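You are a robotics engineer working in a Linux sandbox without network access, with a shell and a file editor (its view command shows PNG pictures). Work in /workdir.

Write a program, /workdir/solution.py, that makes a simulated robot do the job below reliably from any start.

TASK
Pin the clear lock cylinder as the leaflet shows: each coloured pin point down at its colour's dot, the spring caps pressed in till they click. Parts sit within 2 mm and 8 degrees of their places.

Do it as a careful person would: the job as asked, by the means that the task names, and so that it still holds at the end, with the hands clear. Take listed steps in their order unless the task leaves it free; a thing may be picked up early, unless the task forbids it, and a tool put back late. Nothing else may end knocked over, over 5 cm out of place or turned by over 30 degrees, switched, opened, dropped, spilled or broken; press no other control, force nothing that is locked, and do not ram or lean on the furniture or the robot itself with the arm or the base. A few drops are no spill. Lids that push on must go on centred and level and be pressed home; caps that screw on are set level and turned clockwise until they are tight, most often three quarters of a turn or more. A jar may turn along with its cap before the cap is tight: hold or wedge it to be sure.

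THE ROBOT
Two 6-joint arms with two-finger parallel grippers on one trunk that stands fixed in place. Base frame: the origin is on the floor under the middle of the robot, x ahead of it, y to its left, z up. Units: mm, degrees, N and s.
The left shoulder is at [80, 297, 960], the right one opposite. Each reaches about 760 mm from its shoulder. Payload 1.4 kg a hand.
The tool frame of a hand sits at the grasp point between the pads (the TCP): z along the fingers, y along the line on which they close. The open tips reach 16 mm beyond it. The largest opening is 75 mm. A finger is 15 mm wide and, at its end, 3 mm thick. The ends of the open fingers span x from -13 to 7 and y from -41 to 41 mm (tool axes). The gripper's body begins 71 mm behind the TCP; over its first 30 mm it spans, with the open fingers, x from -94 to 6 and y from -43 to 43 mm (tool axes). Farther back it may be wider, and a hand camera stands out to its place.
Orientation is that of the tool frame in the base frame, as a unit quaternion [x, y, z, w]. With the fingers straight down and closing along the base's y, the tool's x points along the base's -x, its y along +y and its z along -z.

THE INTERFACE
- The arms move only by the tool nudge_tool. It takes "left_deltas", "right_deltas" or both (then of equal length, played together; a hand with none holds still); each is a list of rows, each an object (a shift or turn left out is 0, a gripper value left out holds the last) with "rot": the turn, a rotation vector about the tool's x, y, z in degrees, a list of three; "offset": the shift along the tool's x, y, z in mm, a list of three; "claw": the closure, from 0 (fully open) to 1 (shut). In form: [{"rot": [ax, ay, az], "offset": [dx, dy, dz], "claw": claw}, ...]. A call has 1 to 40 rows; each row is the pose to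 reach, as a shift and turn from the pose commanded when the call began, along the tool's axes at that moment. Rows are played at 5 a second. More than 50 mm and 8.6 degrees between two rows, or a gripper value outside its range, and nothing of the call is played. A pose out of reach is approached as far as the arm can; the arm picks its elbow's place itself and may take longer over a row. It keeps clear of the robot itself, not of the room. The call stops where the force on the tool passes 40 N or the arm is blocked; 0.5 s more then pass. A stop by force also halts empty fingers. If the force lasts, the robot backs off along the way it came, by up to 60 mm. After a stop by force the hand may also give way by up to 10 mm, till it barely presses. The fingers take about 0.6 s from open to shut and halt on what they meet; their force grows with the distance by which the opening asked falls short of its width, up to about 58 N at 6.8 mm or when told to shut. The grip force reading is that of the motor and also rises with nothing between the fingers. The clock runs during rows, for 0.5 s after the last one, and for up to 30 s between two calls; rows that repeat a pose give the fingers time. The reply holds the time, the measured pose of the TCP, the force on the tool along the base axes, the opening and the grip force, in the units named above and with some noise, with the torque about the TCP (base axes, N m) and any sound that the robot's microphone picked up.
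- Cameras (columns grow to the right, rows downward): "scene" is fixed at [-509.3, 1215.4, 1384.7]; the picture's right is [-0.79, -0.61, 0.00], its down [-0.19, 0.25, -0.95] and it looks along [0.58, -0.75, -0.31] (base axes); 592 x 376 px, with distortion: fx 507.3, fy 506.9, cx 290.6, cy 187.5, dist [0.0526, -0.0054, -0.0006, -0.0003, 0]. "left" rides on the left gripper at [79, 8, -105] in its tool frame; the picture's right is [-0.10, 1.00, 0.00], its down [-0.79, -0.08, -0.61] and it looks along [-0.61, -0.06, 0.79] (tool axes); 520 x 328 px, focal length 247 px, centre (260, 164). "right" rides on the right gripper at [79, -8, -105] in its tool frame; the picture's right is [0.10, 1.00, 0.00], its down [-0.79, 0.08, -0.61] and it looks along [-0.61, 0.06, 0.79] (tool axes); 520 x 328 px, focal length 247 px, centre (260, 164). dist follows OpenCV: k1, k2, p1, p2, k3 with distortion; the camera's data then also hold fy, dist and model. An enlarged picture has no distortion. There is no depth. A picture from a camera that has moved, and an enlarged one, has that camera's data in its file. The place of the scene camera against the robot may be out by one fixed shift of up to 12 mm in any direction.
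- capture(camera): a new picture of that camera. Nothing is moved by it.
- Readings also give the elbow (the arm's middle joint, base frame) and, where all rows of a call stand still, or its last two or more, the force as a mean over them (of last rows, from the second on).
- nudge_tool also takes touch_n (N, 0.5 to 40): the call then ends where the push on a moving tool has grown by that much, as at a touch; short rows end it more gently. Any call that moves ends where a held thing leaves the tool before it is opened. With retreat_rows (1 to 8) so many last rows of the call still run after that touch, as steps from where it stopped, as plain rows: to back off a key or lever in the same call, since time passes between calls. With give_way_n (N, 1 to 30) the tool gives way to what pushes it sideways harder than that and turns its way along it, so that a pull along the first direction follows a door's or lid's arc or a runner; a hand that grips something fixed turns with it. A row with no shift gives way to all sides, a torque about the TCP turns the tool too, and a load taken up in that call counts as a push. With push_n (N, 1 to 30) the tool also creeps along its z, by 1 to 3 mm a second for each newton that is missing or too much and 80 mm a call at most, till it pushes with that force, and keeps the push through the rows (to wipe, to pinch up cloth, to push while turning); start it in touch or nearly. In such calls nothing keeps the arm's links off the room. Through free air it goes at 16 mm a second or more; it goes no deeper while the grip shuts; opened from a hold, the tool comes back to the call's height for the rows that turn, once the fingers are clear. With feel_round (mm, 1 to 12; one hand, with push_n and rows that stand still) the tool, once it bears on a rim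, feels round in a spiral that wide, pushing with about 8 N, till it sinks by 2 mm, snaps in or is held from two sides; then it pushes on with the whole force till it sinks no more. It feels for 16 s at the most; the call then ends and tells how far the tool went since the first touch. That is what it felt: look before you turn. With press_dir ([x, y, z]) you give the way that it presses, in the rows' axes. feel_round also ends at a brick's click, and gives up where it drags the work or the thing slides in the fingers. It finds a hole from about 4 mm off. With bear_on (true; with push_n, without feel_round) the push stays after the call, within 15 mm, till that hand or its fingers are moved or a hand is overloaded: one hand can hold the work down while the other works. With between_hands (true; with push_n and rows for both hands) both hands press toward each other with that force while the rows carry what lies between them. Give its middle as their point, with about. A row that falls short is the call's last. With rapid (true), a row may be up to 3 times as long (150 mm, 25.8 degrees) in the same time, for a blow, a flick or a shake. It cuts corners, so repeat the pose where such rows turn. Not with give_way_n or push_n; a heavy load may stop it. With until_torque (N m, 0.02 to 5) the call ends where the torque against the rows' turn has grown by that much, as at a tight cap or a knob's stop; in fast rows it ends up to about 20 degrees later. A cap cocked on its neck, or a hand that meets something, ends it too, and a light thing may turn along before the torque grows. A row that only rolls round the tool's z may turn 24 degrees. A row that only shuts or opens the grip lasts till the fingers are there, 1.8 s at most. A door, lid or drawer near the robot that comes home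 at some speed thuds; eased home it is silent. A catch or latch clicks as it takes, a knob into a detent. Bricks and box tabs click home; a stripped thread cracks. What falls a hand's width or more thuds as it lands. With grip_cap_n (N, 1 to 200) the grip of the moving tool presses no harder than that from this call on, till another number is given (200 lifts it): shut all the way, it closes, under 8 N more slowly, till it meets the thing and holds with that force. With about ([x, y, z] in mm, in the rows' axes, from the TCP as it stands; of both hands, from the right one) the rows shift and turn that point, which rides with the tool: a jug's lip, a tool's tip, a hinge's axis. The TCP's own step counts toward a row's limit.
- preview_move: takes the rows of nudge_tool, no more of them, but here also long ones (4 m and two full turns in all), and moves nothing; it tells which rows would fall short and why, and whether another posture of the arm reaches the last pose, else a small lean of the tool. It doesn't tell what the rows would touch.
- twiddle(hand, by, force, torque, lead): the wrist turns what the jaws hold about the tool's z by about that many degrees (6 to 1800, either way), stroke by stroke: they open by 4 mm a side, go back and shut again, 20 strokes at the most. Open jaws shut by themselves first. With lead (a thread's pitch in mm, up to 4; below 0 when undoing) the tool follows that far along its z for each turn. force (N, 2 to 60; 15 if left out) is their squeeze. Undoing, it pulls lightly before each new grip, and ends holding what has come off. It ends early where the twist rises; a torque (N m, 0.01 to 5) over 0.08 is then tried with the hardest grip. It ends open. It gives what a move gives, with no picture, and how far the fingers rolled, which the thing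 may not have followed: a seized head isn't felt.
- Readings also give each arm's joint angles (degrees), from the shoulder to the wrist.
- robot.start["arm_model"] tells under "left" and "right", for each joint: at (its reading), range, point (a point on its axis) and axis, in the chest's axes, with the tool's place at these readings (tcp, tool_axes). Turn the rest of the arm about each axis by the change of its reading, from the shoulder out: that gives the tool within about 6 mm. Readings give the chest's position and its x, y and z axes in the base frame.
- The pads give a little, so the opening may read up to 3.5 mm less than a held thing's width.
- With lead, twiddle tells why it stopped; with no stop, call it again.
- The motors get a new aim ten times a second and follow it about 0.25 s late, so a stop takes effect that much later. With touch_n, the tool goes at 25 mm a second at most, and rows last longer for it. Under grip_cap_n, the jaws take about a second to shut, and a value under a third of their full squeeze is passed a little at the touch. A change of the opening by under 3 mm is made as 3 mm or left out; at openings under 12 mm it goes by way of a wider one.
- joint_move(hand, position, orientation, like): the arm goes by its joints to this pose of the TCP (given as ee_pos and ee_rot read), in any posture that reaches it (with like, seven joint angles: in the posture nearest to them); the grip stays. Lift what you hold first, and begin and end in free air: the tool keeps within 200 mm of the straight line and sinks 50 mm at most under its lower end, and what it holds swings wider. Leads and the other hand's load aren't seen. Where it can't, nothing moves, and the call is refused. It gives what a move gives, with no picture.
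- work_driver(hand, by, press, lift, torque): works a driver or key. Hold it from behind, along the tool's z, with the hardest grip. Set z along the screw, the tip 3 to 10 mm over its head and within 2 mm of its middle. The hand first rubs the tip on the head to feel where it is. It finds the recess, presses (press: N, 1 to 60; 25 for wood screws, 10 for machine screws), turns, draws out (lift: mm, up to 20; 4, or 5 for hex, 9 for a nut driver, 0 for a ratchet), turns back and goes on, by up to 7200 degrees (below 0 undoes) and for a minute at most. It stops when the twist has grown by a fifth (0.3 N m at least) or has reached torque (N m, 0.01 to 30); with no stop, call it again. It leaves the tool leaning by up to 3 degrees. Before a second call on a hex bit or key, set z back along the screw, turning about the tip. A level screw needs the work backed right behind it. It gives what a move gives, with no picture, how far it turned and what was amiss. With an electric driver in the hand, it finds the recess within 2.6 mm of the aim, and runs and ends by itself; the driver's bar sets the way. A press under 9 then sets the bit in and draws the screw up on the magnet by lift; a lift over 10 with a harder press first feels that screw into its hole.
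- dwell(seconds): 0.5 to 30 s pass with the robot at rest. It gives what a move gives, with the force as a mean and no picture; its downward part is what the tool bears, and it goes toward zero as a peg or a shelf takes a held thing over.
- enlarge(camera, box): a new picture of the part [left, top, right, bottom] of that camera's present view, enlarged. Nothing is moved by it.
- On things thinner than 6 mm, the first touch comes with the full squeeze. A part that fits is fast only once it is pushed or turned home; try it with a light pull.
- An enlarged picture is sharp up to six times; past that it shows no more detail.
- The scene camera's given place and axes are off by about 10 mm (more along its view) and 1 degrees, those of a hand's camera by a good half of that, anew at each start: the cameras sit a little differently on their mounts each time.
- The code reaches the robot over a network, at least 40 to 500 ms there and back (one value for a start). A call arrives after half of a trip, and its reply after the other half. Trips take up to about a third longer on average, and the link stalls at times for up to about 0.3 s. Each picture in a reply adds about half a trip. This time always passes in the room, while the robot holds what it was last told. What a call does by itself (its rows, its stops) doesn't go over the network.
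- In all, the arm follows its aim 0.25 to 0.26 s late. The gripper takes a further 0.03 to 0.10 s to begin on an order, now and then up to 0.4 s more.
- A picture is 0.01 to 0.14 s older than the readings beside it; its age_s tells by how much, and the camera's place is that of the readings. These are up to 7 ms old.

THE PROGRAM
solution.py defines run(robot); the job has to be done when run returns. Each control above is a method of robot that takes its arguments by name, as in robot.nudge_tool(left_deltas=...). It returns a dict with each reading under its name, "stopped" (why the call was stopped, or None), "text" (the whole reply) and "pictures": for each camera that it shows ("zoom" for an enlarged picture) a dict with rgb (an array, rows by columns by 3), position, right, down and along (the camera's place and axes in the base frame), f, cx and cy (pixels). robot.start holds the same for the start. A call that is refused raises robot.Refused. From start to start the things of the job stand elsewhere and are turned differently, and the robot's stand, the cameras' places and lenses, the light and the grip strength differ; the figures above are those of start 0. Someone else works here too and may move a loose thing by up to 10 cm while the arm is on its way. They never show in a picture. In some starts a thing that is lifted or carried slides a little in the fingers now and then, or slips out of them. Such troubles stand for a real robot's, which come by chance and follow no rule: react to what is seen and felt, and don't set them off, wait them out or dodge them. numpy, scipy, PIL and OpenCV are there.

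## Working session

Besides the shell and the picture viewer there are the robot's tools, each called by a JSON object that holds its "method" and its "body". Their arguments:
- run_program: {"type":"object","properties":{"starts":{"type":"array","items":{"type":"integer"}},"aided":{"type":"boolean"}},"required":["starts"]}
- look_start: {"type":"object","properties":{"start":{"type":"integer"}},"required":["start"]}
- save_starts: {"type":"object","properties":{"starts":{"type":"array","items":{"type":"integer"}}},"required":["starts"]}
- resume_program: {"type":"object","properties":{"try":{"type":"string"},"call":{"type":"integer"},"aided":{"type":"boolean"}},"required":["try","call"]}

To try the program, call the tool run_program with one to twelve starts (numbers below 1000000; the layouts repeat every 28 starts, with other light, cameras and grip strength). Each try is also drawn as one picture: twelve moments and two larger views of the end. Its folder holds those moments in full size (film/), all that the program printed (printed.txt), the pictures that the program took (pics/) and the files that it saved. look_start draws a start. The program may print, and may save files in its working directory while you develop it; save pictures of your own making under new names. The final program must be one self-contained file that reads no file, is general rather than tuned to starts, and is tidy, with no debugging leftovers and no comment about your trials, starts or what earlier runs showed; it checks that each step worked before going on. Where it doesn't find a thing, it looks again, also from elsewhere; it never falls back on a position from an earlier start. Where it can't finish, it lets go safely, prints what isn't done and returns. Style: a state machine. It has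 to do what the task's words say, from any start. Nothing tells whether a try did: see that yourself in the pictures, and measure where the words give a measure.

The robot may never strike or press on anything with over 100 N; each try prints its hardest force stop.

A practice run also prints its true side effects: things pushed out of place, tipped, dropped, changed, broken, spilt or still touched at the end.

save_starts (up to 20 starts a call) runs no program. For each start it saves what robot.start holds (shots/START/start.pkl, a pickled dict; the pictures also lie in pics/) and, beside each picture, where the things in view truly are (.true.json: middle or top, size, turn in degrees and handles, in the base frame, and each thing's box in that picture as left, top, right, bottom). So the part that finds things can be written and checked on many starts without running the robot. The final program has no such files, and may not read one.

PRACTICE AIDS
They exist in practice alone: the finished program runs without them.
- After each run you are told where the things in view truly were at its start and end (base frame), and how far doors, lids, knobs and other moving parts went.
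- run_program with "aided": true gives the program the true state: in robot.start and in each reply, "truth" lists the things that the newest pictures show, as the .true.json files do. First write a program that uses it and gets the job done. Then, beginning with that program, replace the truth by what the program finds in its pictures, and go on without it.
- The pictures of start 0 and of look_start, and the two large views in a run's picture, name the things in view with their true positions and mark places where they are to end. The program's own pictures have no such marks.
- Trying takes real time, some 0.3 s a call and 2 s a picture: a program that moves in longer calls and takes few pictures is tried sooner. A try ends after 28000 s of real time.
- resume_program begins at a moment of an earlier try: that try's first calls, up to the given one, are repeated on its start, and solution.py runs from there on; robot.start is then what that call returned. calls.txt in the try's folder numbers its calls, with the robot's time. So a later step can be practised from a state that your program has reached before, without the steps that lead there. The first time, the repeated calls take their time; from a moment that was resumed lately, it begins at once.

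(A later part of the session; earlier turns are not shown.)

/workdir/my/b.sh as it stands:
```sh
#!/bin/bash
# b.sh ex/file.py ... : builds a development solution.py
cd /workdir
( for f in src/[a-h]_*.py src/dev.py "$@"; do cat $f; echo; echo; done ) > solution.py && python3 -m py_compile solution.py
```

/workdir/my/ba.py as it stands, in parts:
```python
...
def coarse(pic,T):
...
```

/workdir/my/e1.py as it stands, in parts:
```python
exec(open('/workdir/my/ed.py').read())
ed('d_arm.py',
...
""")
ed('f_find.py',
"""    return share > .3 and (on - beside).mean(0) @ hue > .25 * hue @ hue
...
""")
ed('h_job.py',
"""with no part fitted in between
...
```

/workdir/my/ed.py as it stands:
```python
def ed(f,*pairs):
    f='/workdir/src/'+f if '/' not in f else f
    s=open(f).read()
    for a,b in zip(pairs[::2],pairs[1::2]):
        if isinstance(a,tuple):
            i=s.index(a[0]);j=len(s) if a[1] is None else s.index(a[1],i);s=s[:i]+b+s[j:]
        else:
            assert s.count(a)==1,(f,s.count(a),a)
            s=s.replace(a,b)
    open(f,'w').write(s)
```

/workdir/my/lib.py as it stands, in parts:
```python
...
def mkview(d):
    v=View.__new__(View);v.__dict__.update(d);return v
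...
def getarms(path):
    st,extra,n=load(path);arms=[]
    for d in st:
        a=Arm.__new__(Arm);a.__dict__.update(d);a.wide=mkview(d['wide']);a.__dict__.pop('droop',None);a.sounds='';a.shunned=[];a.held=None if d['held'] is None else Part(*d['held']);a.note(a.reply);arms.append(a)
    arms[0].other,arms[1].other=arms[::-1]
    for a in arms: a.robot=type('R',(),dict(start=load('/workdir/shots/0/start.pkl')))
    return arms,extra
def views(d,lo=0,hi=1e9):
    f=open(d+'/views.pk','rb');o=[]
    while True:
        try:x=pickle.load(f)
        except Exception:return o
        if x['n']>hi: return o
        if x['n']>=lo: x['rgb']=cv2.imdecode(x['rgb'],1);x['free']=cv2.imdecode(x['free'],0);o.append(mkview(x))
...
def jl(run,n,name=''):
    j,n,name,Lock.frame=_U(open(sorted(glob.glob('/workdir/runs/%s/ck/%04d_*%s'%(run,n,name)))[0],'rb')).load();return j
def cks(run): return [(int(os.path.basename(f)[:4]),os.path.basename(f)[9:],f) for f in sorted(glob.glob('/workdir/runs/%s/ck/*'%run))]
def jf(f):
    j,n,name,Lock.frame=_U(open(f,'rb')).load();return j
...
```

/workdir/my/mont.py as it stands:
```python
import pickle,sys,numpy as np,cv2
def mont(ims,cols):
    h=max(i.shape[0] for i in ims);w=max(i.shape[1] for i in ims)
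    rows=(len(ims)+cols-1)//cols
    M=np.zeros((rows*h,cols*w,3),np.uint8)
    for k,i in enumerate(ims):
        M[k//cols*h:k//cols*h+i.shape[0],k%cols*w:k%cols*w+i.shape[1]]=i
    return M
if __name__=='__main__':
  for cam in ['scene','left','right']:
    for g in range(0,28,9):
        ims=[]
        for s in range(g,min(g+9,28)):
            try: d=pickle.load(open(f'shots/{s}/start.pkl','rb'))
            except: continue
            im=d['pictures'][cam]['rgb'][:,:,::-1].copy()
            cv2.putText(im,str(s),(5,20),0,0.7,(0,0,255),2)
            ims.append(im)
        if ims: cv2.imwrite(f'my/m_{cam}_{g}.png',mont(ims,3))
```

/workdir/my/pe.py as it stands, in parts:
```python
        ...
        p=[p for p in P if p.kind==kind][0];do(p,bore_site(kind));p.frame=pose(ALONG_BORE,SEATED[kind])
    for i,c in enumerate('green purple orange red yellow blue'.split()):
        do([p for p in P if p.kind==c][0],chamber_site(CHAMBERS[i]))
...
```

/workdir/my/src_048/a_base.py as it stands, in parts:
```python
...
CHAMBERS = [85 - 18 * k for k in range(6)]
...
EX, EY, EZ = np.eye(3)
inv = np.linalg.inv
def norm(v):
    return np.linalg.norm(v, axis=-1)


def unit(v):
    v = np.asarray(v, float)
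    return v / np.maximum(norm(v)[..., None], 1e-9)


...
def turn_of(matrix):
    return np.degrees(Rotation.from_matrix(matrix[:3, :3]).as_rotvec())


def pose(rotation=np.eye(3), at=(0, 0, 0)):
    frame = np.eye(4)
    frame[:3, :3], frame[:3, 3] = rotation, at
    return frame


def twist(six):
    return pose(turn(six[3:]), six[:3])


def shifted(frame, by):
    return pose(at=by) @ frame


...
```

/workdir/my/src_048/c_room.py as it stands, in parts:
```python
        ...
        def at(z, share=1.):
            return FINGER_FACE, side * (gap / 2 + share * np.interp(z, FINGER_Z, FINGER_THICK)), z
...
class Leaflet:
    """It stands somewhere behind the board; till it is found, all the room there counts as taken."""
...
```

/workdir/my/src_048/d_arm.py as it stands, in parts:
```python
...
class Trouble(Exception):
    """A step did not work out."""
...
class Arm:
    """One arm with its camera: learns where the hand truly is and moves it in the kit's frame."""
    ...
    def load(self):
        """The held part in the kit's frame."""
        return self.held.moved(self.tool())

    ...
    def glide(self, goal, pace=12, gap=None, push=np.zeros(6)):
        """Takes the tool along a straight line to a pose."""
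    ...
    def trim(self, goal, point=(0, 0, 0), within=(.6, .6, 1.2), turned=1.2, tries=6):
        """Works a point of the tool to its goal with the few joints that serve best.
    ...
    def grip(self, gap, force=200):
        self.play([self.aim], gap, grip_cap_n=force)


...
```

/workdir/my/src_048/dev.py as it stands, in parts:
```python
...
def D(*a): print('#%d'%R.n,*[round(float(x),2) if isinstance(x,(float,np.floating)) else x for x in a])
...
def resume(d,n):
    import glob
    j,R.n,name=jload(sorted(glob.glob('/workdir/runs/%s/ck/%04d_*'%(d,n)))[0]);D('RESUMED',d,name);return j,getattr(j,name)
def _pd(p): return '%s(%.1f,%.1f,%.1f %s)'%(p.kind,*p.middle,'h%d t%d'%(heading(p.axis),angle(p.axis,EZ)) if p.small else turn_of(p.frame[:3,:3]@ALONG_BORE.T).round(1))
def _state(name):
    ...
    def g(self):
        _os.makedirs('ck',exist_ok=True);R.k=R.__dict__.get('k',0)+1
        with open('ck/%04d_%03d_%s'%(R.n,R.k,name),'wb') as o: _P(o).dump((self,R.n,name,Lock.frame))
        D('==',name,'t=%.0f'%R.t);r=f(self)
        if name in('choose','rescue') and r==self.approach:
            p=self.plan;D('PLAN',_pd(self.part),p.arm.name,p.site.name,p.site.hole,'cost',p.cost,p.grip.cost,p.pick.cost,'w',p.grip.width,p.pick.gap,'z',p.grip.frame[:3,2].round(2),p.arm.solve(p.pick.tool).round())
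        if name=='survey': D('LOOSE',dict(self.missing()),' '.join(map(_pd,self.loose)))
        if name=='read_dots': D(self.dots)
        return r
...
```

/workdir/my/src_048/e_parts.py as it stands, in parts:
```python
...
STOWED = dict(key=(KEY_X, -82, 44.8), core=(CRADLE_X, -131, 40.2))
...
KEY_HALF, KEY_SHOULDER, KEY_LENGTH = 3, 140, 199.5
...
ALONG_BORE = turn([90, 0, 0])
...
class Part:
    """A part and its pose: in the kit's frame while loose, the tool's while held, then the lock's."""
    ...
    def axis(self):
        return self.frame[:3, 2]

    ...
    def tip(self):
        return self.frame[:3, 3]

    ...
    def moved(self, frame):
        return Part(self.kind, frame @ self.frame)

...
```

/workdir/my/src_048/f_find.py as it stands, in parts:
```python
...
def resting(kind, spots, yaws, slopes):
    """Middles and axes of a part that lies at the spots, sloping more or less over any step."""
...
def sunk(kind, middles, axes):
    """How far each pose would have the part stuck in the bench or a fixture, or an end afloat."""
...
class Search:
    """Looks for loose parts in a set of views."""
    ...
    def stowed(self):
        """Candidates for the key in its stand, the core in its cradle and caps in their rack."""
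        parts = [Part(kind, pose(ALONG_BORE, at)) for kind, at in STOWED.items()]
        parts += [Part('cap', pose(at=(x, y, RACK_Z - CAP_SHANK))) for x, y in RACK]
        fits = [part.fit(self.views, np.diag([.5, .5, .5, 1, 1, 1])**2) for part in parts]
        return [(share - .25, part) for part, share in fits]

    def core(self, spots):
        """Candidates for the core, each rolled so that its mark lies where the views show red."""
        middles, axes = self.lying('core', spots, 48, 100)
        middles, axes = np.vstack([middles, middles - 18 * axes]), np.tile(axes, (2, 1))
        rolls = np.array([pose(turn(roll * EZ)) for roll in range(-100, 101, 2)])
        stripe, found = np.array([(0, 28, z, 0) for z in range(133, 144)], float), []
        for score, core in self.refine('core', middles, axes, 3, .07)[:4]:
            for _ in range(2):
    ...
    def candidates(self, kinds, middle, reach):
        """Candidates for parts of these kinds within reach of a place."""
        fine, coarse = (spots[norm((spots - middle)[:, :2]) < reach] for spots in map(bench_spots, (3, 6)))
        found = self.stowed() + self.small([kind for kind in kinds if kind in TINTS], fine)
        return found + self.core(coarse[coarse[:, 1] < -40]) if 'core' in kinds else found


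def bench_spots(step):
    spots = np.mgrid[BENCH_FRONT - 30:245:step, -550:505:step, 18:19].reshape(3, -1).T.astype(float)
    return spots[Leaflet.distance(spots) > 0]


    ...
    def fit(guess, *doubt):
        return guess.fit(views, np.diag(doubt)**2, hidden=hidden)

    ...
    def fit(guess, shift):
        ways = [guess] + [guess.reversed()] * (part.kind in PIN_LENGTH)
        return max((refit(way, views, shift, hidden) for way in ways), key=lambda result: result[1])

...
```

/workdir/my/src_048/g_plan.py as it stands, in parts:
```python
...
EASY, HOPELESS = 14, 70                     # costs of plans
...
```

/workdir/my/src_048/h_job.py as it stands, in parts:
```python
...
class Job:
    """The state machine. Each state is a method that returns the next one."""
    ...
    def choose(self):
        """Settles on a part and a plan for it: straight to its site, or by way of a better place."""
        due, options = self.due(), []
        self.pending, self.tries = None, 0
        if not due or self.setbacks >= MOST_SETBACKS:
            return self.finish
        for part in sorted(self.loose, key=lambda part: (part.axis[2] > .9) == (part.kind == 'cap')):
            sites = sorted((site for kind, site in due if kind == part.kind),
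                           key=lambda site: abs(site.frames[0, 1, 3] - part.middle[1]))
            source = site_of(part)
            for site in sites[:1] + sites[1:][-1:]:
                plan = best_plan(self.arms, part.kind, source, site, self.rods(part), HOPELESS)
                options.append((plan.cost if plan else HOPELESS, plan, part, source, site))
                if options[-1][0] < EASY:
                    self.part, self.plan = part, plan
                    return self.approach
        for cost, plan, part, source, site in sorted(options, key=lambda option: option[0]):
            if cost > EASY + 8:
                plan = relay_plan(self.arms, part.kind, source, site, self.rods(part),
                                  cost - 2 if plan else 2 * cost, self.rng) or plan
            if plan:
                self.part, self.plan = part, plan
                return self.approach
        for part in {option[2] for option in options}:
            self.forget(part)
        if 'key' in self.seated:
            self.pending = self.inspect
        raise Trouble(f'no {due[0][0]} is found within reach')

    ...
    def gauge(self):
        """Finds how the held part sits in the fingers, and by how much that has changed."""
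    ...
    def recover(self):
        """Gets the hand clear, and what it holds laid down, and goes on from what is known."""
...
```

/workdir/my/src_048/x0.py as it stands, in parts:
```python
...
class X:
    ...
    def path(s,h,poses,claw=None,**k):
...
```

```bash
cd /workdir; python3 - <<'E'
exec(open('my/ed.py').read())
ed('f_find.py',
"""        return [(share - .25, part) for part, share in fits]
""",
"""        return [(share - .25, part) for part, share in fits]

    def key(self):
        \"\"\"Candidates for the key farther along its stand, where it rests on its shoulder or its bow.\"\"\"
        keys = [Part('key', pose(ALONG_BORE, STOWED['key'] + along * EY)) for along in range(-28, 29, 7)]
        for spread in ([.5, 2, 3, 2, .5, 2], [.5, 1, 1, 1, .5, 1]):
            keys, shares = zip(*[key.fit(self.views, np.diag(spread)**2) for key in keys])
        return [(share - .28, key) for key, share in zip(keys, shares)]
""",
"""        return found + self.core(coarse[coarse[:, 1] < -40]) if 'core' in kinds else found
""",
"""        if 'key' in kinds:
            found += self.key()
        if 'core' in kinds:
            found += self.core(coarse[coarse[:, 1] < -40])
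        return found
""")
E
cat > ex/key.py <<'E'
# practice: leave the key displaced in its stand, several times over
CASES=[(14,6),(-18,3),(24,9),(-8,3),(5,18)]
_carry=Job.carry
def carry(self):
    arm=self.arm
    if arm.held.kind=='key' and CASES:
        dy,dz=CASES.pop(0);D('INJECT',dy,dz)
        self.gauge()
        def tool(h): return pose(ALONG_BORE,np.array(STOWED['key'])+(0,dy,h))@inv(arm.held.frame)
        arm.glide(tool(25),5);arm.trim(tool(20),arm.held.middle,(.4,2,2),.4,6);arm.glide(tool(dz),2)
        arm.lost,arm.held=arm.load(),None;arm.grip(75);self.setbacks=0
        raise Trouble('the key was let go')
    return _carry(self)
carry.__name__='carry';Job.carry=carry
_ch=Job.choose
def choose(self): return self.finish if 'key' in self.seated or self.setbacks>1 else _ch(self)
choose.__name__='choose';Job.choose=choose
_k=Search.key
def _key(self):
    r=_k(self);D('KEYS',' '.join('%.2f %s'%(s,_pd(p)) for s,p in sorted(r,key=lambda e:-e[0])[:4]),'stowed %.2f'%self.stowed()[0][0]);return r
Search.key=_key
@dev
def run(robot):
    j,s=resume('049_start2025',181);j.run(s)
E
my/b.sh ex/key.py; ls runs/049_start2025/ck | sed -n 8,24p
```

```text
0130_008_drop_in
0139_009_rescue
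0139_010_choose
0139_011_approach
0144_012_grasp
0147_013_carry
0151_014_slide_in
0164_015_push_home
0169_016_check_seat
0172_017_choose
0172_018_approach
0176_019_grasp
0181_020_carry
0185_021_slide_in
0199_022_push_home
0204_023_check_seat
0207_024_choose
```

{"method": "resume_program", "body": {"try": "049_start2025", "call": 181}}

```text
start 2025: the program ran to its end; ended at 778 s after 217 calls; force stops 0; side effects: none; picture: runs/050_start2025/film.png
truly, at the start (base frame, mm): cylinder core middle [395.0, -204.0, 780.0], turned -90.0 degrees; giant key middle [582.0, -181.0, 780.0], turned -90.0 degrees; green key pin middle [411.0, 199.0, 763.0], turned 64.0 degrees; driver pin middle [533.0, 346.0, 750.0], turned 56.0 degrees; purple key pin middle [476.0, 163.0, 768.0], turned 41.0 degrees; driver pin middle [498.0, 250.0, 761.0], turned -150.0 degrees; orange key pin middle [472.0, 352.0, 754.0], turned -44.0 degrees; driver pin middle [506.0, 193.0, 761.0], turned 167.0 degrees; red key pin middle [380.0, 387.0, 750.0], turned 137.0 degrees; driver pin middle [563.0, 318.0, 761.0], turned 37.0 degrees; yellow key pin middle [341.0, 260.0, 762.0], turned -176.0 degrees; driver pin middle [583.0, 240.0, 761.0], turned -90.0 degrees; blue key pin middle [468.0, 222.0, 766.0], turned 74.0 degrees; driver pin middle [623.0, 204.0, 761.0], turned 177.0 degrees; spring cap middle [330.0, 122.0, 754.0], turned -178.0 degrees; spring cap middle [343.0, 93.0, 757.0], turned 139.0 degrees
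truly, at the end (base frame, mm): cylinder core middle [495.0, 31.0, 798.0], turned -90.0 degrees; giant key middle [582.0, -186.0, 780.0], turned -91.0 degrees; green key pin middle [411.0, 199.0, 763.0], turned 64.0 degrees; driver pin middle [533.0, 346.0, 750.0], turned 56.0 degrees; purple key pin middle [476.0, 163.0, 768.0], turned 42.0 degrees; driver pin middle [498.0, 250.0, 761.0], turned -150.0 degrees; orange key pin middle [472.0, 352.0, 754.0], turned -44.0 degrees; driver pin middle [506.0, 193.0, 761.0], turned 167.0 degrees; red key pin middle [380.0, 387.0, 750.0], turned 137.0 degrees; driver pin middle [563.0, 318.0, 761.0], turned 37.0 degrees; yellow key pin middle [341.0, 260.0, 762.0], turned -176.0 degrees; driver pin middle [583.0, 240.0, 761.0], turned -90.0 degrees; blue key pin middle [468.0, 222.0, 766.0], turned 74.0 degrees; driver pin middle [623.0, 204.0, 761.0], turned 177.0 degrees; spring cap middle [378.0, 76.0, 771.0], turned 159.0 degrees; spring cap middle [343.0, 94.0, 757.0], turned 100.0 degrees
CRASH radius = PROFILES[kind][-1]
                     ~~~~~~~~^^^^^^
KeyError: 'key'
```

```bash
cd /workdir; cut -c1-250 runs/050_start2025/out.txt
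```

```text
#181 RESUMED 049_start2025 carry
#181 INJECT 14 6
#182   loc right OK 0.83 [ 0.1  0.1 -0.6] lock [0.1 0.1 0.1]
#184   fit 0.92 (0.92 1) key(12.9,60.1,40.0 [  -8.5 -149.1  -41.8]) d [ 0.4 -0.9  3. ] [-0.8 -0.3 -0.7]
#185     glide tip [ 82.6 -68.3  72. ] [-0.1 -0.2  0.2] F [-0.3, -0.8, 0.7] gap 61.6
#186     trim tip [ 82.2 -67.8  65.7] [0.  0.  0.1] F [1.7, -0.7, 0.0] gap 61.6
#187     glide tip [ 82.9 -68.   52.1] [ 0.1  0.2 -0.1] F [0.0, -0.3, 0.8] gap 61.6
#188     grip pad [  84.4 -234.9   47.6] F [-0.8, -0.1, 1.3] gap 74.6
Setback: the key was let go
#188 == recover t=390
#189 == survey t=392
#190     grip pad [  83.6 -235.3   86.8] F [-0.1, -0.6, -1.1] gap 0.0
#195   loc right OK 0.71 [ 0.1 -0.  -0.1] lock [0.1 0.1 0.1]
#201   loc right OK 0.68 [-0.6  0.2  0. ] lock [0.1 0.1 0.1]
#206   loc right OK 0.7 [ 0.2 -0.2 -0.2] lock [0.1 0.1 0.1]
#206 leaflet (array([182.,  24.]), np.float64(-4.0))
#206 KEYS 0.50 key(82.1,-167.4,47.2 [-2.2 -0.5  0.1]) 0.50 key(82.1,-167.4,47.2 [-2.2 -0.5  0.1]) 0.50 key(82.1,-167.4,47.2 [-2.2 -0.5  0.1]) 0.15 key(82.1,-177.0,48.8 [-4.2 -0.7  0.1]) stowed 0.11
#206 SELECT {'key': 1} 0.37 key49
#206 LOOSE {} cap(-121.9,-50.2,30.7 h141 t0) cap(-122.0,-92.1,30.9 h-33 t0) cap(-122.0,34.0,30.8 h-64 t0) cap(-121.9,-8.0,30.9 h-124 t0) blue(-32.1,222.1,26.8 h-59 t0) green(-89.0,199.0,23.6 h-112 t0) yellow(-159.2,260.1,21.9 h-123 t0) purple(-24.1,1
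#206 == rescue t=420
#206 == choose t=420
#206 PLAN key(82.1,-167.4,47.2 [-2.2 -0.5  0.1]) right bore None cost 13.94 3.0 6.61 w 63.65 73.65 z [ 0.71 -0.61 -0.35] [ -1.  39. 113. -26.  20.  20.]
#206 == approach t=420
#210   loc right OK 0.76 [0.8 0.2 1.8] lock [0.1 0.1 0.1]
#210   fit 0.84 (0.84 1) key(81.3,-166.9,46.8 [-2.3 -1.2  0.3]) d [-0.8  0.6 -0.4] [-0.2  0.2  0.7]
#210 == grasp t=431
#211     glide pad [  83.2 -236.1   44. ] miss [-0.   2.6 -0.5  0.2 -0.2  0.2] F [-0.3, -0.9, 2.2] gap 73.8
#212     trim pad [  82.8 -234.2   44.1] miss [ 0.4  0.8 -0.5  0.1 -0.2 -0.1] F [-0.2, 0.7, 0.9] gap 73.8
#213     grip pad [  86.6 -233.3   47.4] F [-1.5, -0.6, 1.1] gap 61.6
#214     glide tip [ 81.2 -65.1  85.9] [-2.  -1.3  0.3] F [-0.6, 0.4, -0.9] gap 61.6
#214 INJECT -18 3
#215   loc right OK 0.82 [-0.1 -0.8 -0.4] lock [0.1 0.1 0.1]
#217   fit 0.78 (0.78 1) key(25.2,60.0,33.3 [ -13.9 -129.4  -36.8]) d [ 4.3 -1.   1.7] [-1.3 -0.5 -2. ]
#218     glide tip [ 81.  -98.7  69.6] [-0.1  0.1 -0.1] F [-1.1, 1.5, -0.2] gap 61.6
#220     trim tip [ 82.6 -99.8  66.5] [ 0.  -0.3 -0.1] F [-0.4, 0.4, -0.1] gap 61.6
#221     glide tip [ 82.7 -97.4  55.7] [ 0.8 -0.9  0.4] F [-4.8, 0.2, 2.8] gap 61.6
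#222     grip pad [  89.9 -265.9   53. ] F [-1.1, 0.3, 1.6] gap 74.6
Setback: the key was let go
#222 == recover t=454
#223 == survey t=456
#224     grip pad [  87.5 -265.8   90.3] F [0.2, -0.5, -1.2] gap 0.0
#229   loc right OK 0.77 [ 0.1  0.3 -0.1] lock [0.1 0.1 0.1]
#239   loc right OK 0.72 [ 0.2 -0.4 -0.1] lock [0.1 0.1 0.1]
#245   loc right OK 0.74 [0.1 0.1 0.1] lock [ 0.1 -0.   0.1]
#245 KEYS 0.41 key(82.2,-195.8,48.4 [4.1 0.1 0.2]) 0.41 key(82.1,-195.8,48.5 [4.1 0.1 0.2]) 0.35 key(82.4,-195.6,47.5 [ 2.8 -0.  -0.1]) 0.09 key(82.4,-209.7,48.6 [-3.9  1.3 -1.2]) stowed 0.09
#245 SELECT {'key': 1} 0.37 key41
#245 LOOSE {} cap(-121.9,-50.2,30.7 h141 t0) cap(-122.0,-92.1,30.9 h-33 t0) cap(-122.0,34.0,30.8 h-64 t0) cap(-121.9,-8.0,30.9 h-124 t0) blue(-32.1,222.1,26.8 h-59 t0) green(-89.0,199.0,23.6 h-112 t0) yellow(-159.2,260.1,21.9 h-123 t0) purple(-24.1,1
#245 == rescue t=488
#245 == choose t=488
#245 PLAN key(82.1,-195.8,48.7 [4.5 0.1 0.3]) right bore None cost 20.25 6.5 11.05 w 63.65 73.65 z [ 0.26 -0.84 -0.48] [-7. 60. 63. 39. 35.  1.]
#245 == approach t=488
#249   loc right OK 0.82 [-0.1  1.9  0.2] lock [ 0.1 -0.   0.1]
#249   fit 0.76 (0.76 1) key(82.4,-195.2,49.3 [ 5.4 -0.6  0.5]) d [0.4 0.6 0.5] [1.  0.3 0.7]
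#249 == grasp t=498
#250     glide pad [  81.1 -283.7   66.1] miss [ 1.6  1.2  1.5  0.  -0.6  0.2] F [0.9, -0.4, -0.2] gap 74.1
#250     trim pad [  81.1 -283.7   66.1] miss [ 1.6  1.2  1.5  0.  -0.6  0.2] F [0.9, -0.4, -0.2] gap 74.1
#251     glide pad [  82.3 -262.    38.4] miss [ 0.1  0.4 -0.2 -0.3 -0.3 -0.1] F [3.6, -1.8, 3.3] gap 74.0
#251     trim pad [  82.3 -262.    38.4] miss [ 0.1  0.4 -0.2 -0.3 -0.3 -0.1] F [3.6, -1.8, 3.3] gap 74.0
#252     grip pad [  82.6 -260.7   37.2] F [2.2, -1.3, 4.0] gap 61.6
#253     glide tip [ 81.6 -93.9 102.1] [ 5.7 -0.9  0.4] F [-0.8, -0.1, -1.8] gap 61.6
#253 INJECT 24 9
#254   loc right OK 0.88 [-0.4  0.6 -0.7] lock [ 0.1 -0.   0.1]
#256   fit 0.91 (0.91 1) key(6.4,60.3,41.0 [  -6.  -159.7  -43.7]) d [-0.6 -0.3 -0.4] [-0.3  0.2 -0.1]
#257     glide tip [ 81.1 -57.3  71. ] [ 0.2 -0.3 -0.1] F [-3.4, -0.4, -1.1] gap 61.6
#263     trim tip [ 83.  -57.8  64.5] [-0.2 -0.6 -0.1] F [-1.0, 0.0, -0.2] gap 61.6
#264     glide tip [ 81.8 -56.4  57.4] [ 0.3 -0.3  0.2] F [-2.2, 0.6, 0.6] gap 61.6
#265     grip pad [  81.8 -223.2   51.6] F [-3.3, 0.3, 1.2] gap 74.6
Setback: the key was let go
#265 == recover t=526
#266 == survey t=528
#267     grip pad [  81.3 -223.2   90.8] F [2.5, 0.4, -0.1] gap 0.0
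#277   loc right OK 0.64 [-1.9 -0.4 -1.4] lock [ 0.1 -0.   0.1]
#282   loc right OK 0.7 [ 0.3 -0.   0.1] lock [0.1 0.1 0.1]
#288   loc right OK 0.64 [ 0.4 -0.3  0.8] lock [0.1 0.1 0.1]
#288 KEYS 0.07 key(82.6,-198.6,49.4 [-2.1 -1.1 -0. ]) 0.05 key(82.5,-198.6,48.8 [-1.8 -1.  -0.1]) 0.03 key(82.9,-187.5,47.4 [-1.6 -0.4  0.1]) 0.00 key(80.7,-179.4,48.8 [-3.6 -7.   0.1]) stowed -0.06
#288 SELECT {'key': 1} 0.37 
#294   loc right OK 0.68 [ 0.3 -0.1  0.4] lock [0.1 0.1 0.1]
#300   loc right OK 0.65 [0.3 0.2 0.4] lock [0.1 0.1 0.1]
#305   loc right OK 0.81 [-0.8 -0.2  0.3] lock [0.2 0.3 0. ]
#305 KEYS 0.04 key(82.6,-198.6,49.6 [-2.1 -0.8  0. ]) 0.01 key(82.9,-187.5,47.5 [-1.6 -0.5  0.1]) 0.01 key(82.1,-198.7,46.2 [-0.1 -1.9 -0.3]) 0.00 key(81.9,-183.2,48.7 [-4.7 -3.4 -0.1]) stowed -0.02
#305 SELECT {'key': 1} 0.35 
#307     grip pad [-256.5  505.9  252.5] F [0.3, 0.2, -0.1] gap 0.0
#312   loc left OK 0.8 [0.1 0.6 0.3] lock [0.3 0.3 0.1]
#317   loc left OK 0.84 [-0.4 -0.4  0.5] lock [ 0.1 -0.   0. ]
#322   loc left OK 0.95 [-0.7 -0.7 -0.1] lock [ 0.1 -0.   0. ]
#328   loc left OK 0.9 [-0.2  0.1 -0.3] lock [ 0.2 -0.1  0. ]
#333   loc left OK 0.88 [ 0.1 -0.7  0.5] lock [ 0.2 -0.1  0. ]
#338   loc left OK 0.93 [-0.9 -0.2 -0.5] lock [ 0.2 -0.1  0. ]
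#343   loc left OK 0.92 [-0.2 -0.4  0.1] lock [ 0.2 -0.1  0. ]
#349   loc right OK 0.72 [0.1 0.1 0.3] lock [ 0.2 -0.1  0. ]
#354   loc right OK 0.82 [ 0.5 -0.2 -0.2] lock [ 0.1 -0.  -0. ]
#359   loc right OK 0.75 [-0.3  0.1  0.7] lock [ 0.   0.1 -0.1]
#364   loc right OK 0.96 [-0.  -0.5 -0.6] lock [-0.   0.1 -0.1]
#364 KEYS 0.39 key(82.7,-148.3,49.6 [-6.6  0.1 -0.1]) 0.02 key(82.3,-186.9,49.7 [-3.  -1.8 -0.1]) -0.00 key(82.1,-202.5,45.7 [ 2.6 -2.  -0.3]) -0.00 key(82.1,-198.4,44.5 [ 0.8 -3.3 -0.2]) stowed -0.03
#364 SELECT {'key': 1} 0.2 key38
#364 LOOSE {} cap(-121.9,-50.2,30.7 h141 t0) cap(-122.0,-92.1,30.9 h-33 t0) cap(-122.0,34.0,30.8 h-64 t0) cap(-121.9,-8.0,30.9 h-124 t0) blue(-32.1,222.1,26.8 h-59 t0) green(-89.0,199.0,23.6 h-112 t0) yellow(-159.2,260.1,21.9 h-123 t0) purple(-24.1,1
#364 == rescue t=694
#364 == choose t=694
#364 PLAN key(82.7,-148.3,49.6 [-6.6  0.1 -0.1]) right bore None cost 11.32 3.25 3.8 w 63.65 73.65 z [ 0.77 -0.56 -0.32] [  4.  37. 117. -33.  11.  21.]
#364 == approach t=694
#368   loc right OK 0.67 [0.8 0.  1.5] lock [-0.   0.1 -0.1]
#368   fit 0.77 (0.77 1) key(82.3,-148.0,49.3 [-6.9 -1.2  0.3]) d [-0.5  0.3 -0.3] [-0.3  0.4  1.3]
#368 == grasp t=722
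#369     glide pad [  84.4 -216.5   51.7] miss [-0.1  1.7 -0.4  0.1 -0.2  0.3] F [-0.3, 0.0, 1.6] gap 74.1
#370     trim pad [  84.6 -213.8   52.3] miss [-0.3 -0.9 -0.9  0.3  0.1  0.1] F [-0.2, -1.0, 0.6] gap 74.1
#371     grip pad [  86.  -212.6   54.5] F [-0.7, -0.2, 1.5] gap 61.7
#372     glide tip [ 80.8 -46.6  83.4] [-6.2 -1.5  0.5] F [0.9, -0.2, -2.5] gap 61.7
#372 INJECT -8 3
#373   loc right OK 0.79 [-0.3 -0.8 -0.7] lock [-0.   0.1 -0.1]
#375   fit 0.8 (0.80 1) key(27.8,60.2,30.2 [ -16.9 -125.7  -34.2]) d [4.8 0.7 1.6] [-1.   0.6 -0.2]
#376     glide tip [ 81.2 -88.1  70.4] [-0.   0.1 -0. ] F [-1.9, 0.9, 1.2] gap 61.7
#378     trim tip [ 81.8 -89.   65.4] [ 0.1 -0.  -0. ] F [-0.1, 0.2, -1.2] gap 61.7
#379     glide tip [ 82.4 -89.8  49.7] [ 0.1 -0.2 -0.1] F [-0.1, -0.4, 0.2] gap 61.7
#380     grip pad [  86.2 -258.2   47.7] F [1.1, 0.5, 1.3] gap 74.7
Setback: the key was let go
#380 == recover t=746
#381 == survey t=748
#382     grip pad [  84.6 -257.9   84.9] F [-0.7, 0.7, -0.7] gap 0.0
#387   loc right OK 0.66 [-0.2 -0.2  0.2] lock [-0.   0.1 -0.1]
#392   loc right OK 0.75 [ 0.1 -0.2  0.1] lock [ 0.1  0.1 -0. ]
#398   loc right OK 0.75 [ 0.4 -0.  -0.2] lock [ 0.1  0.1 -0. ]
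#398 KEYS 0.49 key(82.0,-186.8,44.7 [-0.2  0.4 -0.7]) 0.49 key(82.0,-186.8,44.7 [-0.2  0.4 -0.7]) 0.29 key(81.9,-193.9,44.8 [-0.3  0.8 -0.8]) 0.27 key(82.2,-178.3,44.0 [ 0.  1. -1.]) stowed 0.32
#398 SELECT {'key': 1} 0.37 key48
#398 LOOSE {} cap(-121.9,-50.2,30.7 h141 t0) cap(-122.0,-92.1,30.9 h-33 t0) cap(-122.0,34.0,30.8 h-64 t0) cap(-121.9,-8.0,30.9 h-124 t0) blue(-32.1,222.1,26.8 h-59 t0) green(-89.0,199.0,23.6 h-112 t0) yellow(-159.2,260.1,21.9 h-123 t0) purple(-24.1,1
#398 == rescue t=775
#398 == choose t=775
Traceback (most recent call last):
  File "solution.py", line 2647, in run
    try: main(R)
         ~~~~^^^
  File "solution.py", line 2782, in run
    j,s=resume('049_start2025',181);j.run(s)
                                    ~~~~~^^^
  File "solution.py", line 2614, in run
    state = state()
  File "solution.py", line 2774, in choose
    def choose(self): return self.finish if 'key' in self.seated or self.setbacks>1 else _ch(self)
                                                                                         ~~~^^^^^^
  File "solution.py", line 2707, in g
    D('==',name,'t=%.0f'%R.t);r=f(self)
                                ~^^^^^^
  File "solution.py", line 2279, in choose
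    plan = relay_plan(self.arms, part.kind, source, site, self.rods(part),
           ~~~~~~~~~~^^^^^^^^^^^^^^^^^^^^^^^^^^^^^^^^^^^^^^^^^^^^^^^^^^^^^
  File "solution.py", line 1968, in relay_plan
    places = free_places(kind, rods, 4 + 80 // (1 + attempt), rng)
  File "solution.py", line 1860, in free_places
    length, radius = PROFILES[kind][-1]
                     ~~~~~~~~^^^^^^
KeyError: 'key'
calls 398 real 343 cpu 47
```

```bash
cd /workdir; diff -r src my/src_048; grep -n "PROFILES\[" src/[a-h]_*.py
```

```text
diff -r src/f_find.py my/src_048/f_find.py
256,262d255
<     def key(self):
<         """Candidates for the key farther along its stand, where it rests on its shoulder or its bow."""
<         keys = [Part('key', pose(ALONG_BORE, STOWED['key'] + along * EY)) for along in range(-28, 29, 7)]
<         for spread in ([.5, 2, 3, 2, .5, 2], [.5, 1, 1, 1, .5, 1]):
<             keys, shares = zip(*[key.fit(self.views, np.diag(spread)**2) for key in keys])
<         return [(share - .28, key) for key, share in zip(keys, shares)]
< 
283,287c276
<         if 'key' in kinds:
<             found += self.key()
<         if 'core' in kinds:
<             found += self.core(coarse[coarse[:, 1] < -40])
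<         return found
---
>         return found + self.core(coarse[coarse[:, 1] < -40]) if 'core' in kinds else found
src/e_parts.py:58:    edges, plug = Edges(), PROFILES['cap'][1:]
src/e_parts.py:76:    return np.vstack([round_edges(PROFILES['core'], eye), edges.facing(eye)])
src/e_parts.py:101:        self.length = KEY_LENGTH if kind == 'key' else PROFILES[kind][-1][0]
src/e_parts.py:129:        return special(eye) if special else round_edges(PROFILES[self.kind], eye)
src/e_parts.py:135:        profile = PROFILES[self.kind]
src/e_parts.py:144:        profile = np.array(PROFILES[self.kind])
src/f_find.py:29:    profile, rows = PROFILES[kind], []
src/f_find.py:177:    seen = 1 - tints(views, middles[:, None] + (PROFILES[kind][-1][0] / 2 - below_top) * axes.reshape(-1, 1, 3)
src/f_find.py:227:            length = PROFILES[kind][-1][0]
src/g_plan.py:33:    top, width = PROFILES[kind][-1][0], 2 * PROFILES[kind][-2][1]
src/g_plan.py:133:    length, radius = PROFILES[kind][-1]
```

```bash
cd /workdir; python3 - <<'E'
exec(open('my/ed.py').read())
ed('f_find.py',
"""        \"\"\"Candidates for the key farther along its stand, where it rests on its shoulder or its bow.\"\"\"
        keys = [Part('key', pose(ALONG_BORE, STOWED['key'] + along * EY)) for along in range(-28, 29, 7)]
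""",
"""        \"\"\"Candidates for the key farther along its stand, where it tips onto its shoulder or its bow.\"\"\"
        middle = pose(at=KEY_LENGTH / 2 * EZ)
        keys = [Part('key', pose(ALONG_BORE, STOWED['key']) @ middle
                     @ twist([0, .15 * abs(along), -along, -.18 * along, 0, 0]) @ inv(middle))
                for along in range(-30, 46, 5)]
""")
ed('h_job.py',
"""            if cost > EASY + 8:
""",
"""            if cost > EASY + 8 and part.kind != 'key':
""")
E
cat > my/kt.py <<'E'
exec(open('/workdir/my/lib.py').read())
cv2.setNumThreads(1)
j=jl('050_start2025',206)
V=[v for v in views('/workdir/runs/050_start2025') if v.size[0]>1000]
print([v.n for v in V])
for lo,hi in((190,206),(224,245),(267,288),(289,305),(382,398)):
    W=[v for v in V if lo<=v.n<=hi];t=time.time();s=Search(W);r=sorted(s.key(),key=lambda e:-e[0])
    print(lo,len(W),'%.1fs'%(time.time()-t),[('%.2f'%a,p.middle.round(1).tolist(),turn_of(p.frame[:3,:3]@ALONG_BORE.T).round(1).tolist()) for a,p in r[:5]])
E
export OMP_NUM_THREADS=1 OPENBLAS_NUM_THREADS=1; python3 my/kt.py; for d in runs/*; do [ -n "$(ls $d/ck 2>/dev/null | head -1)" ] && echo -n "$(basename $d) "; done
```

```text
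[195, 201, 206, 229, 234, 239, 245, 272, 277, 282, 288, 294, 300, 305, 312, 317, 322, 328, 333, 338, 343, 349, 354, 359, 364, 387, 392, 398]
190 3 1.5s [('0.50', [82.1, -167.4, 47.2], [-2.2, -0.5, 0.1]), ('0.50', [82.1, -167.2, 47.1], [-2.3, -0.5, 0.1]), ('0.50', [82.1, -167.4, 47.2], [-2.2, -0.5, 0.1]), ('0.50', [82.1, -167.4, 47.2], [-2.2, -0.5, 0.1]), ('0.49', [82.1, -167.5, 47.2], [-2.1, -0.5, 0.1])]
224 4 2.0s [('0.42', [81.7, -195.9, 50.0], [5.2, 0.0, 0.5]), ('0.42', [81.7, -195.9, 49.9], [5.2, 0.0, 0.5]), ('0.41', [82.0, -195.8, 48.9], [4.2, -0.0, 0.3]), ('0.28', [82.5, -197.0, 46.2], [-0.2, -0.2, -0.6]), ('0.17', [82.6, -209.7, 53.0], [4.6, -5.4, 0.8])]
267 4 1.8s [('0.27', [82.9, -148.0, 48.7], [-6.5, 0.3, -0.1]), ('0.27', [82.9, -147.8, 48.6], [-6.7, 0.3, -0.1]), ('0.26', [82.9, -147.9, 48.6], [-6.7, 0.3, -0.1]), ('0.16', [82.6, -150.7, 50.6], [-5.0, 0.4, 0.3]), ('0.14', [81.4, -146.3, 54.4], [-7.5, -0.3, -0.3])]
289 3 1.3s [('0.44', [82.6, -148.2, 50.3], [-7.2, -0.0, -0.3]), ('0.44', [82.5, -148.1, 50.3], [-7.1, -0.0, -0.3]), ('0.44', [82.6, -148.2, 50.3], [-7.2, -0.0, -0.3]), ('0.43', [82.5, -148.1, 50.3], [-7.2, -0.0, -0.3]), ('0.43', [82.6, -148.1, 50.3], [-7.2, -0.0, -0.3])]
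382 3 1.4s [('0.49', [82.0, -186.8, 44.7], [-0.2, 0.4, -0.7]), ('0.49', [82.0, -186.8, 44.7], [-0.2, 0.4, -0.7]), ('0.49', [82.0, -186.8, 44.8], [-0.2, 0.4, -0.7]), ('0.29', [81.9, -193.9, 44.8], [-0.3, 0.8, -0.8]), ('0.25', [81.8, -178.2, 44.3], [1.0, -2.8, 0.3])]
028_start12 028_start13 029_start12 029_start13 029_start2 029_start8 030_start12 030_start13 030_start2 030_start8 032_start10 032_start12 032_start13 032_start18 032_start4 032_start6 034_start1 034_start10 034_start18 034_start22 034_start3 034_start4 035_start33 035_start35 035_start36 035_start37 035_start39 035_start43 035_start44 035_start45 035_start48 035_start51 035_start52 035_start55 036_start42 036_start47 036_start49 036_start53 036_start54 036_start58 036_start61 036_start65 036_start79 036_start84 037_start107 037_start109 037_start110 037_start112 037_start113 037_start115 037_start116 037_start118 037_start122 037_start124 038_start114 038_start117 038_start119 038_start120 038_start121 038_start123 038_start128 038_start130 038_start131 038_start139 039_start131 040_start113 041_start141 041_start153 041_start155 041_start157 041_start159 041_start160 041_start162 041_start163 041_start164 041_start166 043_start1018 044_start1008 044_start1020 044_start1022 044_start1024 044_start1026 044_start1029 044_start1033 044_start1035 044_start1039 044_start1046 045_start1008 045_start1020 045_start1029 046_start1008 049_start2025 050_start2025 
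```

```bash
cd /workdir; cat > my/fuzz.py <<'E'
# state machine under random faults: looks for exceptions and endless loops only
exec(open('/workdir/my/lib.py').read())
cv2.setNumThreads(1)
import traceback,io,contextlib,warnings
warnings.simplefilter('ignore')
class Refused(Exception): pass
V=[mkview(x) for x in load('/workdir/sur/c0.pkl')[:1]]
def P_(p): return G.random()<p*LEVEL
def play(self,aims,gap=None,**o):
    N[0]+=1
    assert np.isfinite(np.array(aims)).all(),'aims not finite'
    for a in J.arms: a.reply=dict(a.reply,time=a.reply['time']+2.5)
    stop=P_(.01)
    k=G.integers(len(aims)) if stop else -1
    self.aim=np.array(aims[k]);self.q=self.aim+G.normal(size=6)*.05;self.lag=np.zeros(6);self.friction=np.full(6,.01)
    if ST[0]=='press' and not P_(.3): self.sounds='snap'
    if gap is not None: self.gap=max(gap,J.plan.grip.width-1.5) if ST[0]=='grasp' and not P_(.05) else gap
    if self.held and P_(.02 if self.held.small else .05):
        self.lost,self.held,self.gap=self.load(),None,0;raise Trouble('slip')
    if P_(.003): raise Refused('refused')
    return not stop
Arm.play=play;Arm.anchor=lambda s:None;Arm.locate=lambda *a,**k:.9
Arm.snap=Arm.panorama=lambda s:V[0];Arm.close_up=lambda s,*a:V[0]
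Arm.lean=lambda s,r,p,f:s.glide(shifted(s.tool(),(0 if P_(.3) else 3)*unit(f[-1])));Arm.give=lambda s,*a:np.zeros(6)
Part.fit=lambda s,*a,**k:(Part(s.kind,s.frame),.2 if P_(.1) else .9)
def discord(*a): return np.zeros(1)
def dot_colours(v): return tuple('green purple orange red yellow blue'.split()),0 if P_(.3) else 1
def seen_in_lock(part,views): return (len(J.stacks[CHAMBERS.index(round(part.tip[1]))])>J.layer)!=P_(.02)
def find_leaflet(v): return None
def refit(p,*a): return p,.9
def confirm(part,views,rods):
    if P_(.08): return None
    if P_(.08) and part.small: return Part.at(part.kind,part.middle+G.normal(size=3)*(4,4,0),unit(part.axis+G.normal(size=3)*(.2,.2,0)*(abs(part.axis[2])<.9)))
    return part
def fit_in_hand(held,tool,views):
    if P_(.06): return None
    if P_(.1):
        pads=pose(at=9*EZ);return held.moved(pads@twist(G.normal(size=6)*(3,0,3,1,20 if held.small else 6,1))@inv(pads))
    return held
class Search:
    def __init__(s,v): pass
    def candidates(s,kinds,middle,reach):
        out=[]
        for kind in kinds.elements():
            if P_(.3): continue
            if kind=='key':
                a=G.uniform(-25,35);m=pose(at=KEY_LENGTH/2*EZ)
                out.append((.5,Part('key',pose(ALONG_BORE,STOWED['key'])@m@twist([0,.15*abs(a),-a,-.18*a,0,0])@inv(m))));continue
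            sp=bench_spots(6);sp=sp[norm((sp-middle)[:,:2])<min(reach,300)]
            if not len(sp): continue
            m,ax=resting(kind,sp[G.integers(len(sp),size=30)],G.uniform(-3.2,3.2,30),1)
            k=0 if kind=='core' else sunk(kind,m,ax).argmin()
            out.append((.5,Part.at(kind,m[k],ax[k])))
        return out
_v=vantages
def vantages(arms,spots,weights,count,rng): return [(arms[1],arms[1].home+5)]
runs=[os.path.basename(d) for d in sorted(glob.glob('/workdir/runs/04[1-9]*')) if any(c[1]=='read_dots' for c in cks(os.path.basename(d)))]
end=time.time()+float(sys.argv[2]);seed=int(sys.argv[1])
while time.time()<end:
    seed+=1;G=np.random.default_rng(seed);run=runs[seed%len(runs)];LEVEL=G.choice([.5,1,2,4])
    old=jf([c for c in cks(run) if c[1]=='read_dots'][0][2]);t0=time.time();N=[0];ST=['']
    rb=type('R',(),dict(start=load('/workdir/shots/0/start.pkl'),Refused=Refused))
    J=Job(rb);J.arms=old.arms;J.loose=old.loose;J.arm=old.arm;Leaflet.frame=None
    for a in J.arms: a.robot=rb;a.crept=False;a.knows_aim=True
    seq=[]
    def wrap(s):
        def f():
            ST[0]=s.__name__;seq.append(ST[0])
            if len(seq)>1500: raise RuntimeError('endless')
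            r=s();return r and wrap(r)
        return f
    rec=Job.recover.__get__(J);J.recover=wrap(rec);J.recover.__name__='recover'
    o=io.StringIO()
    try:
        with contextlib.redirect_stdout(o): J.run(wrap(J.read_dots))
        L=o.getvalue().strip().split('\n')
        print(seed,run,LEVEL,'%.0fs'%(time.time()-t0),'t=%d'%J.arms[0].reply['time'],len(L)-1,L[-1][:50],'HELD' if any(a.held for a in J.arms) else '',collections.Counter(L[-9:-1]).most_common(2) if 'Not' in L[-1] else '',flush=True)
    except Exception:
        print(seed,run,LEVEL,'CRASH',seq[-6:],traceback.format_exc()[-700:],flush=True)
E
export OMP_NUM_THREADS=1 OPENBLAS_NUM_THREADS=1; (timeout 560 python3 my/fuzz.py 0 450 > my/f1.txt 2>&1 &) ; timeout 560 python3 my/fuzz.py 1000 450 > my/f2.txt 2>&1; cat my/f1.txt my/f2.txt | cut -c1-330
```

```text
1 041_start153 1.0 20s t=1284 16 The cylinder is pinned.  
2 041_start155 4.0 1s t=275 12 Not done: the core is not in; the key is not in; c  [('Setback: the dots cannot be read', 7), ('Setback: the right arm was stopped on its way', 1)]
3 041_start157 4.0 1s t=285 12 Not done: the core is not in; the key is not in; c  [('Setback: the dots cannot be read', 8)]
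4 041_start159 2.0 3s t=600 18 Not done: chamber 1 lacks its key pin; chamber 2 l  [('Setback: slip', 4), ('Setback: no key is found within reach', 2)]
5 041_start160 2.0 14s t=361 12 Not done: the core is not in; the key is not in; c  [('Setback: no core is found within reach', 5), ('Setback: slip', 2)]
6 041_start162 1.0 4s t=342 13 Not done: the key is not in; chamber 1 lacks its k  [('Setback: the right hand cannot reach', 8)]
7 041_start163 4.0 1s t=253 12 Not done: the core is not in; the key is not in; c  [('Setback: the dots cannot be read', 7), ('Setback: the right arm was stopped on its way', 1)]
8 041_start164 2.0 159s t=1311 35 Not done: chamber 1 lacks its spring cap; chamber   [('Setback: the driver is not where it was seen', 3), ('Setback: slip', 2)]
9 041_start166 1.0 71s t=1218 8 The cylinder is pinned.  
10 043_start1018 4.0 1s t=283 12 Not done: the core is not in; the key is not in; c  [('Setback: the dots cannot be read', 6), ('Setback: refused', 1)]
11 044_start1020 0.5 33s t=1085 7 The cylinder is pinned.  
12 044_start1022 2.0 35s t=816 22 Not done: chamber 1 lacks its driver pin; chamber   [('Setback: no purple is found within reach', 3), ('Setback: slip', 2)]
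13 044_start1024 4.0 1s t=251 12 Not done: the core is not in; the key is not in; c  [('Setback: the dots cannot be read', 6), ('Setback: refused', 1)]
14 044_start1026 0.5 78s t=1114 8 The cylinder is pinned.  
15 044_start1029 4.0 1s t=291 12 Not done: the core is not in; the key is not in; c  [('Setback: the dots cannot be read', 7), ('Setback: refused', 1)]
16 044_start1033 2.0 27s t=350 12 Not done: the key is not in; chamber 1 lacks its k  [('Setback: slip', 4), ('Setback: no core is found within reach', 2)]
17 044_start1035 2.0 22s t=360 12 Not done: the core is not in; the key is not in; c  [('Setback: no core is found within reach', 7), ('Setback: slip', 1)]
1001 044_start1035 4.0 1s t=313 12 Not done: the core is not in; the key is not in; c  [('Setback: the dots cannot be read', 6), ('Setback: refused', 2)]
1002 044_start1039 2.0 4s t=440 12 Not done: chamber 1 lacks its key pin; chamber 2 l  [('Setback: slip', 5), ('Setback: the fingers missed the core', 1)]
1003 044_start1046 1.0 71s t=1385 23 The cylinder is pinned.  
1004 045_start1008 2.0 6s t=491 12 Not done: the core is not in; the key is not in; c  [('Setback: slip', 4), ('Setback: refused', 1)]
1005 045_start1020 1.0 50s t=1139 8 The cylinder is pinned.  
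1006 045_start1029 2.0 280s t=2029 47 The cylinder is pinned.  
1007 049_start2025 0.5 70s t=1221 7 The cylinder is pinned.  
```

```bash
cd /workdir; export OMP_NUM_THREADS=1 OPENBLAS_NUM_THREADS=1; sed 's/            r=s();return r and wrap(r)/            try: r=s()\n            except Trouble as t:\n                print(ST[0],t,[(f.name,f.lineno) for f in traceback.extract_tb(t.__traceback__)[1:]],file=sys.stderr);raise\n            print(ST[0],J.arm.held and (J.arm.held.kind,J.arm.load().tip),J.arm.q.round(),file=sys.stderr);return r and wrap(r)/' my/fuzz.py > my/fz1.py; python3 my/fz1.py 5 1 2>&1 | cut -c1-250 | tail -60
```

```text
approach None [-23.  62.  51.  48.  38.  -9.]
grasp the fingers missed the key [('grasp', 278)]
recover None [-21.  59.  58.  44.  37.  -7.]
survey None [-21.  59.  58.  44.  37.  -7.]
rescue None [-21.  59.  58.  44.  37.  -7.]
choose None [-21.  59.  58.  44.  37.  -7.]
approach the key is not where it was seen [('approach', 252)]
recover None [-24.  45.  81.  17.  39.   1.]
survey None [-40.   5. 105.  75.   5.   5.]
rescue None [-40.   5. 105.  75.   5.   5.]
choose None [-40.   5. 105.  75.   5.   5.]
approach the right hand cannot reach [('approach', 247), ('go', 41)]
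recover None [-40.   5.  96.  84.   5.   5.]
survey None [-40.   5.  96.  84.   5.   5.]
rescue None [-40.   5.  96.  84.   5.   5.]
choose None [-40.   5.  96.  84.   5.   5.]
approach the right hand cannot reach [('approach', 247), ('go', 41)]
recover None [-40.  -0.  96.  84.   5.   5.]
survey None [-40.  -0.  96.  84.   5.   5.]
rescue None [-40.  -0.  96.  84.   5.   5.]
choose None [-40.  -0.  96.  84.   5.   5.]
approach the right hand cannot reach [('approach', 247), ('go', 41)]
recover None [-40.  -5.  96.  84.   5.   5.]
survey None [-40.  -5.  96.  84.   5.   5.]
rescue None [-40.  -5.  96.  84.   5.   5.]
choose None [-40.  -5.  96.  84.   5.   5.]
approach the right hand cannot reach [('approach', 247), ('go', 41)]
recover None [-40. -10.  96.  84.   5.   5.]
survey None [-40. -10.  96.  84.   5.   5.]
rescue None [-40. -10.  96.  84.   5.   5.]
choose None [-40. -10.  96.  84.   5.   5.]
approach the right hand cannot reach [('approach', 247), ('go', 41)]
recover None [-40. -15.  96.  84.   5.   5.]
survey None [-40. -15.  96.  84.   5.   5.]
rescue None [-40. -15.  96.  84.   5.   5.]
choose None [-40. -15.  96.  84.   5.   5.]
approach the right hand cannot reach [('approach', 247), ('go', 41)]
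recover None [-40. -20.  96.  84.   5.   5.]
survey None [-40. -20.  96.  84.   5.   5.]
rescue None [-40. -20.  96.  84.   5.   5.]
choose None [-40. -20.  96.  84.   5.   5.]
approach the right hand cannot reach [('approach', 247), ('go', 41)]
recover None [-40. -25.  96.  84.   5.   5.]
survey None [-40. -25.  96.  84.   5.   5.]
rescue None [-40. -25.  96.  84.   5.   5.]
choose None [-40. -25.  96.  84.   5.   5.]
approach the right hand cannot reach [('approach', 247), ('go', 41)]
recover None [-40. -30.  96.  84.   5.   5.]
survey None [-40. -30.  96.  84.   5.   5.]
rescue None [-40. -30.  96.  84.   5.   5.]
choose None [-40. -30.  96.  84.   5.   5.]
approach the right hand cannot reach [('approach', 247), ('go', 41)]
recover None [-40. -35.  96.  84.   5.   5.]
survey None [-40. -35.  96.  84.   5.   5.]
rescue None [-40. -35.  96.  84.   5.   5.]
choose None [-40. -35.  96.  84.   5.   5.]
approach the right hand cannot reach [('approach', 247), ('go', 41)]
recover None [-40. -40.  96.  84.   5.   5.]
finish None [-45.   0. 100.  70.   0.  -0.]
6 041_start162 1.0 4s t=342 13 Not done: the key is not in; chamber 1 lacks its k  [('Setback: the right hand cannot reach', 8)]
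```

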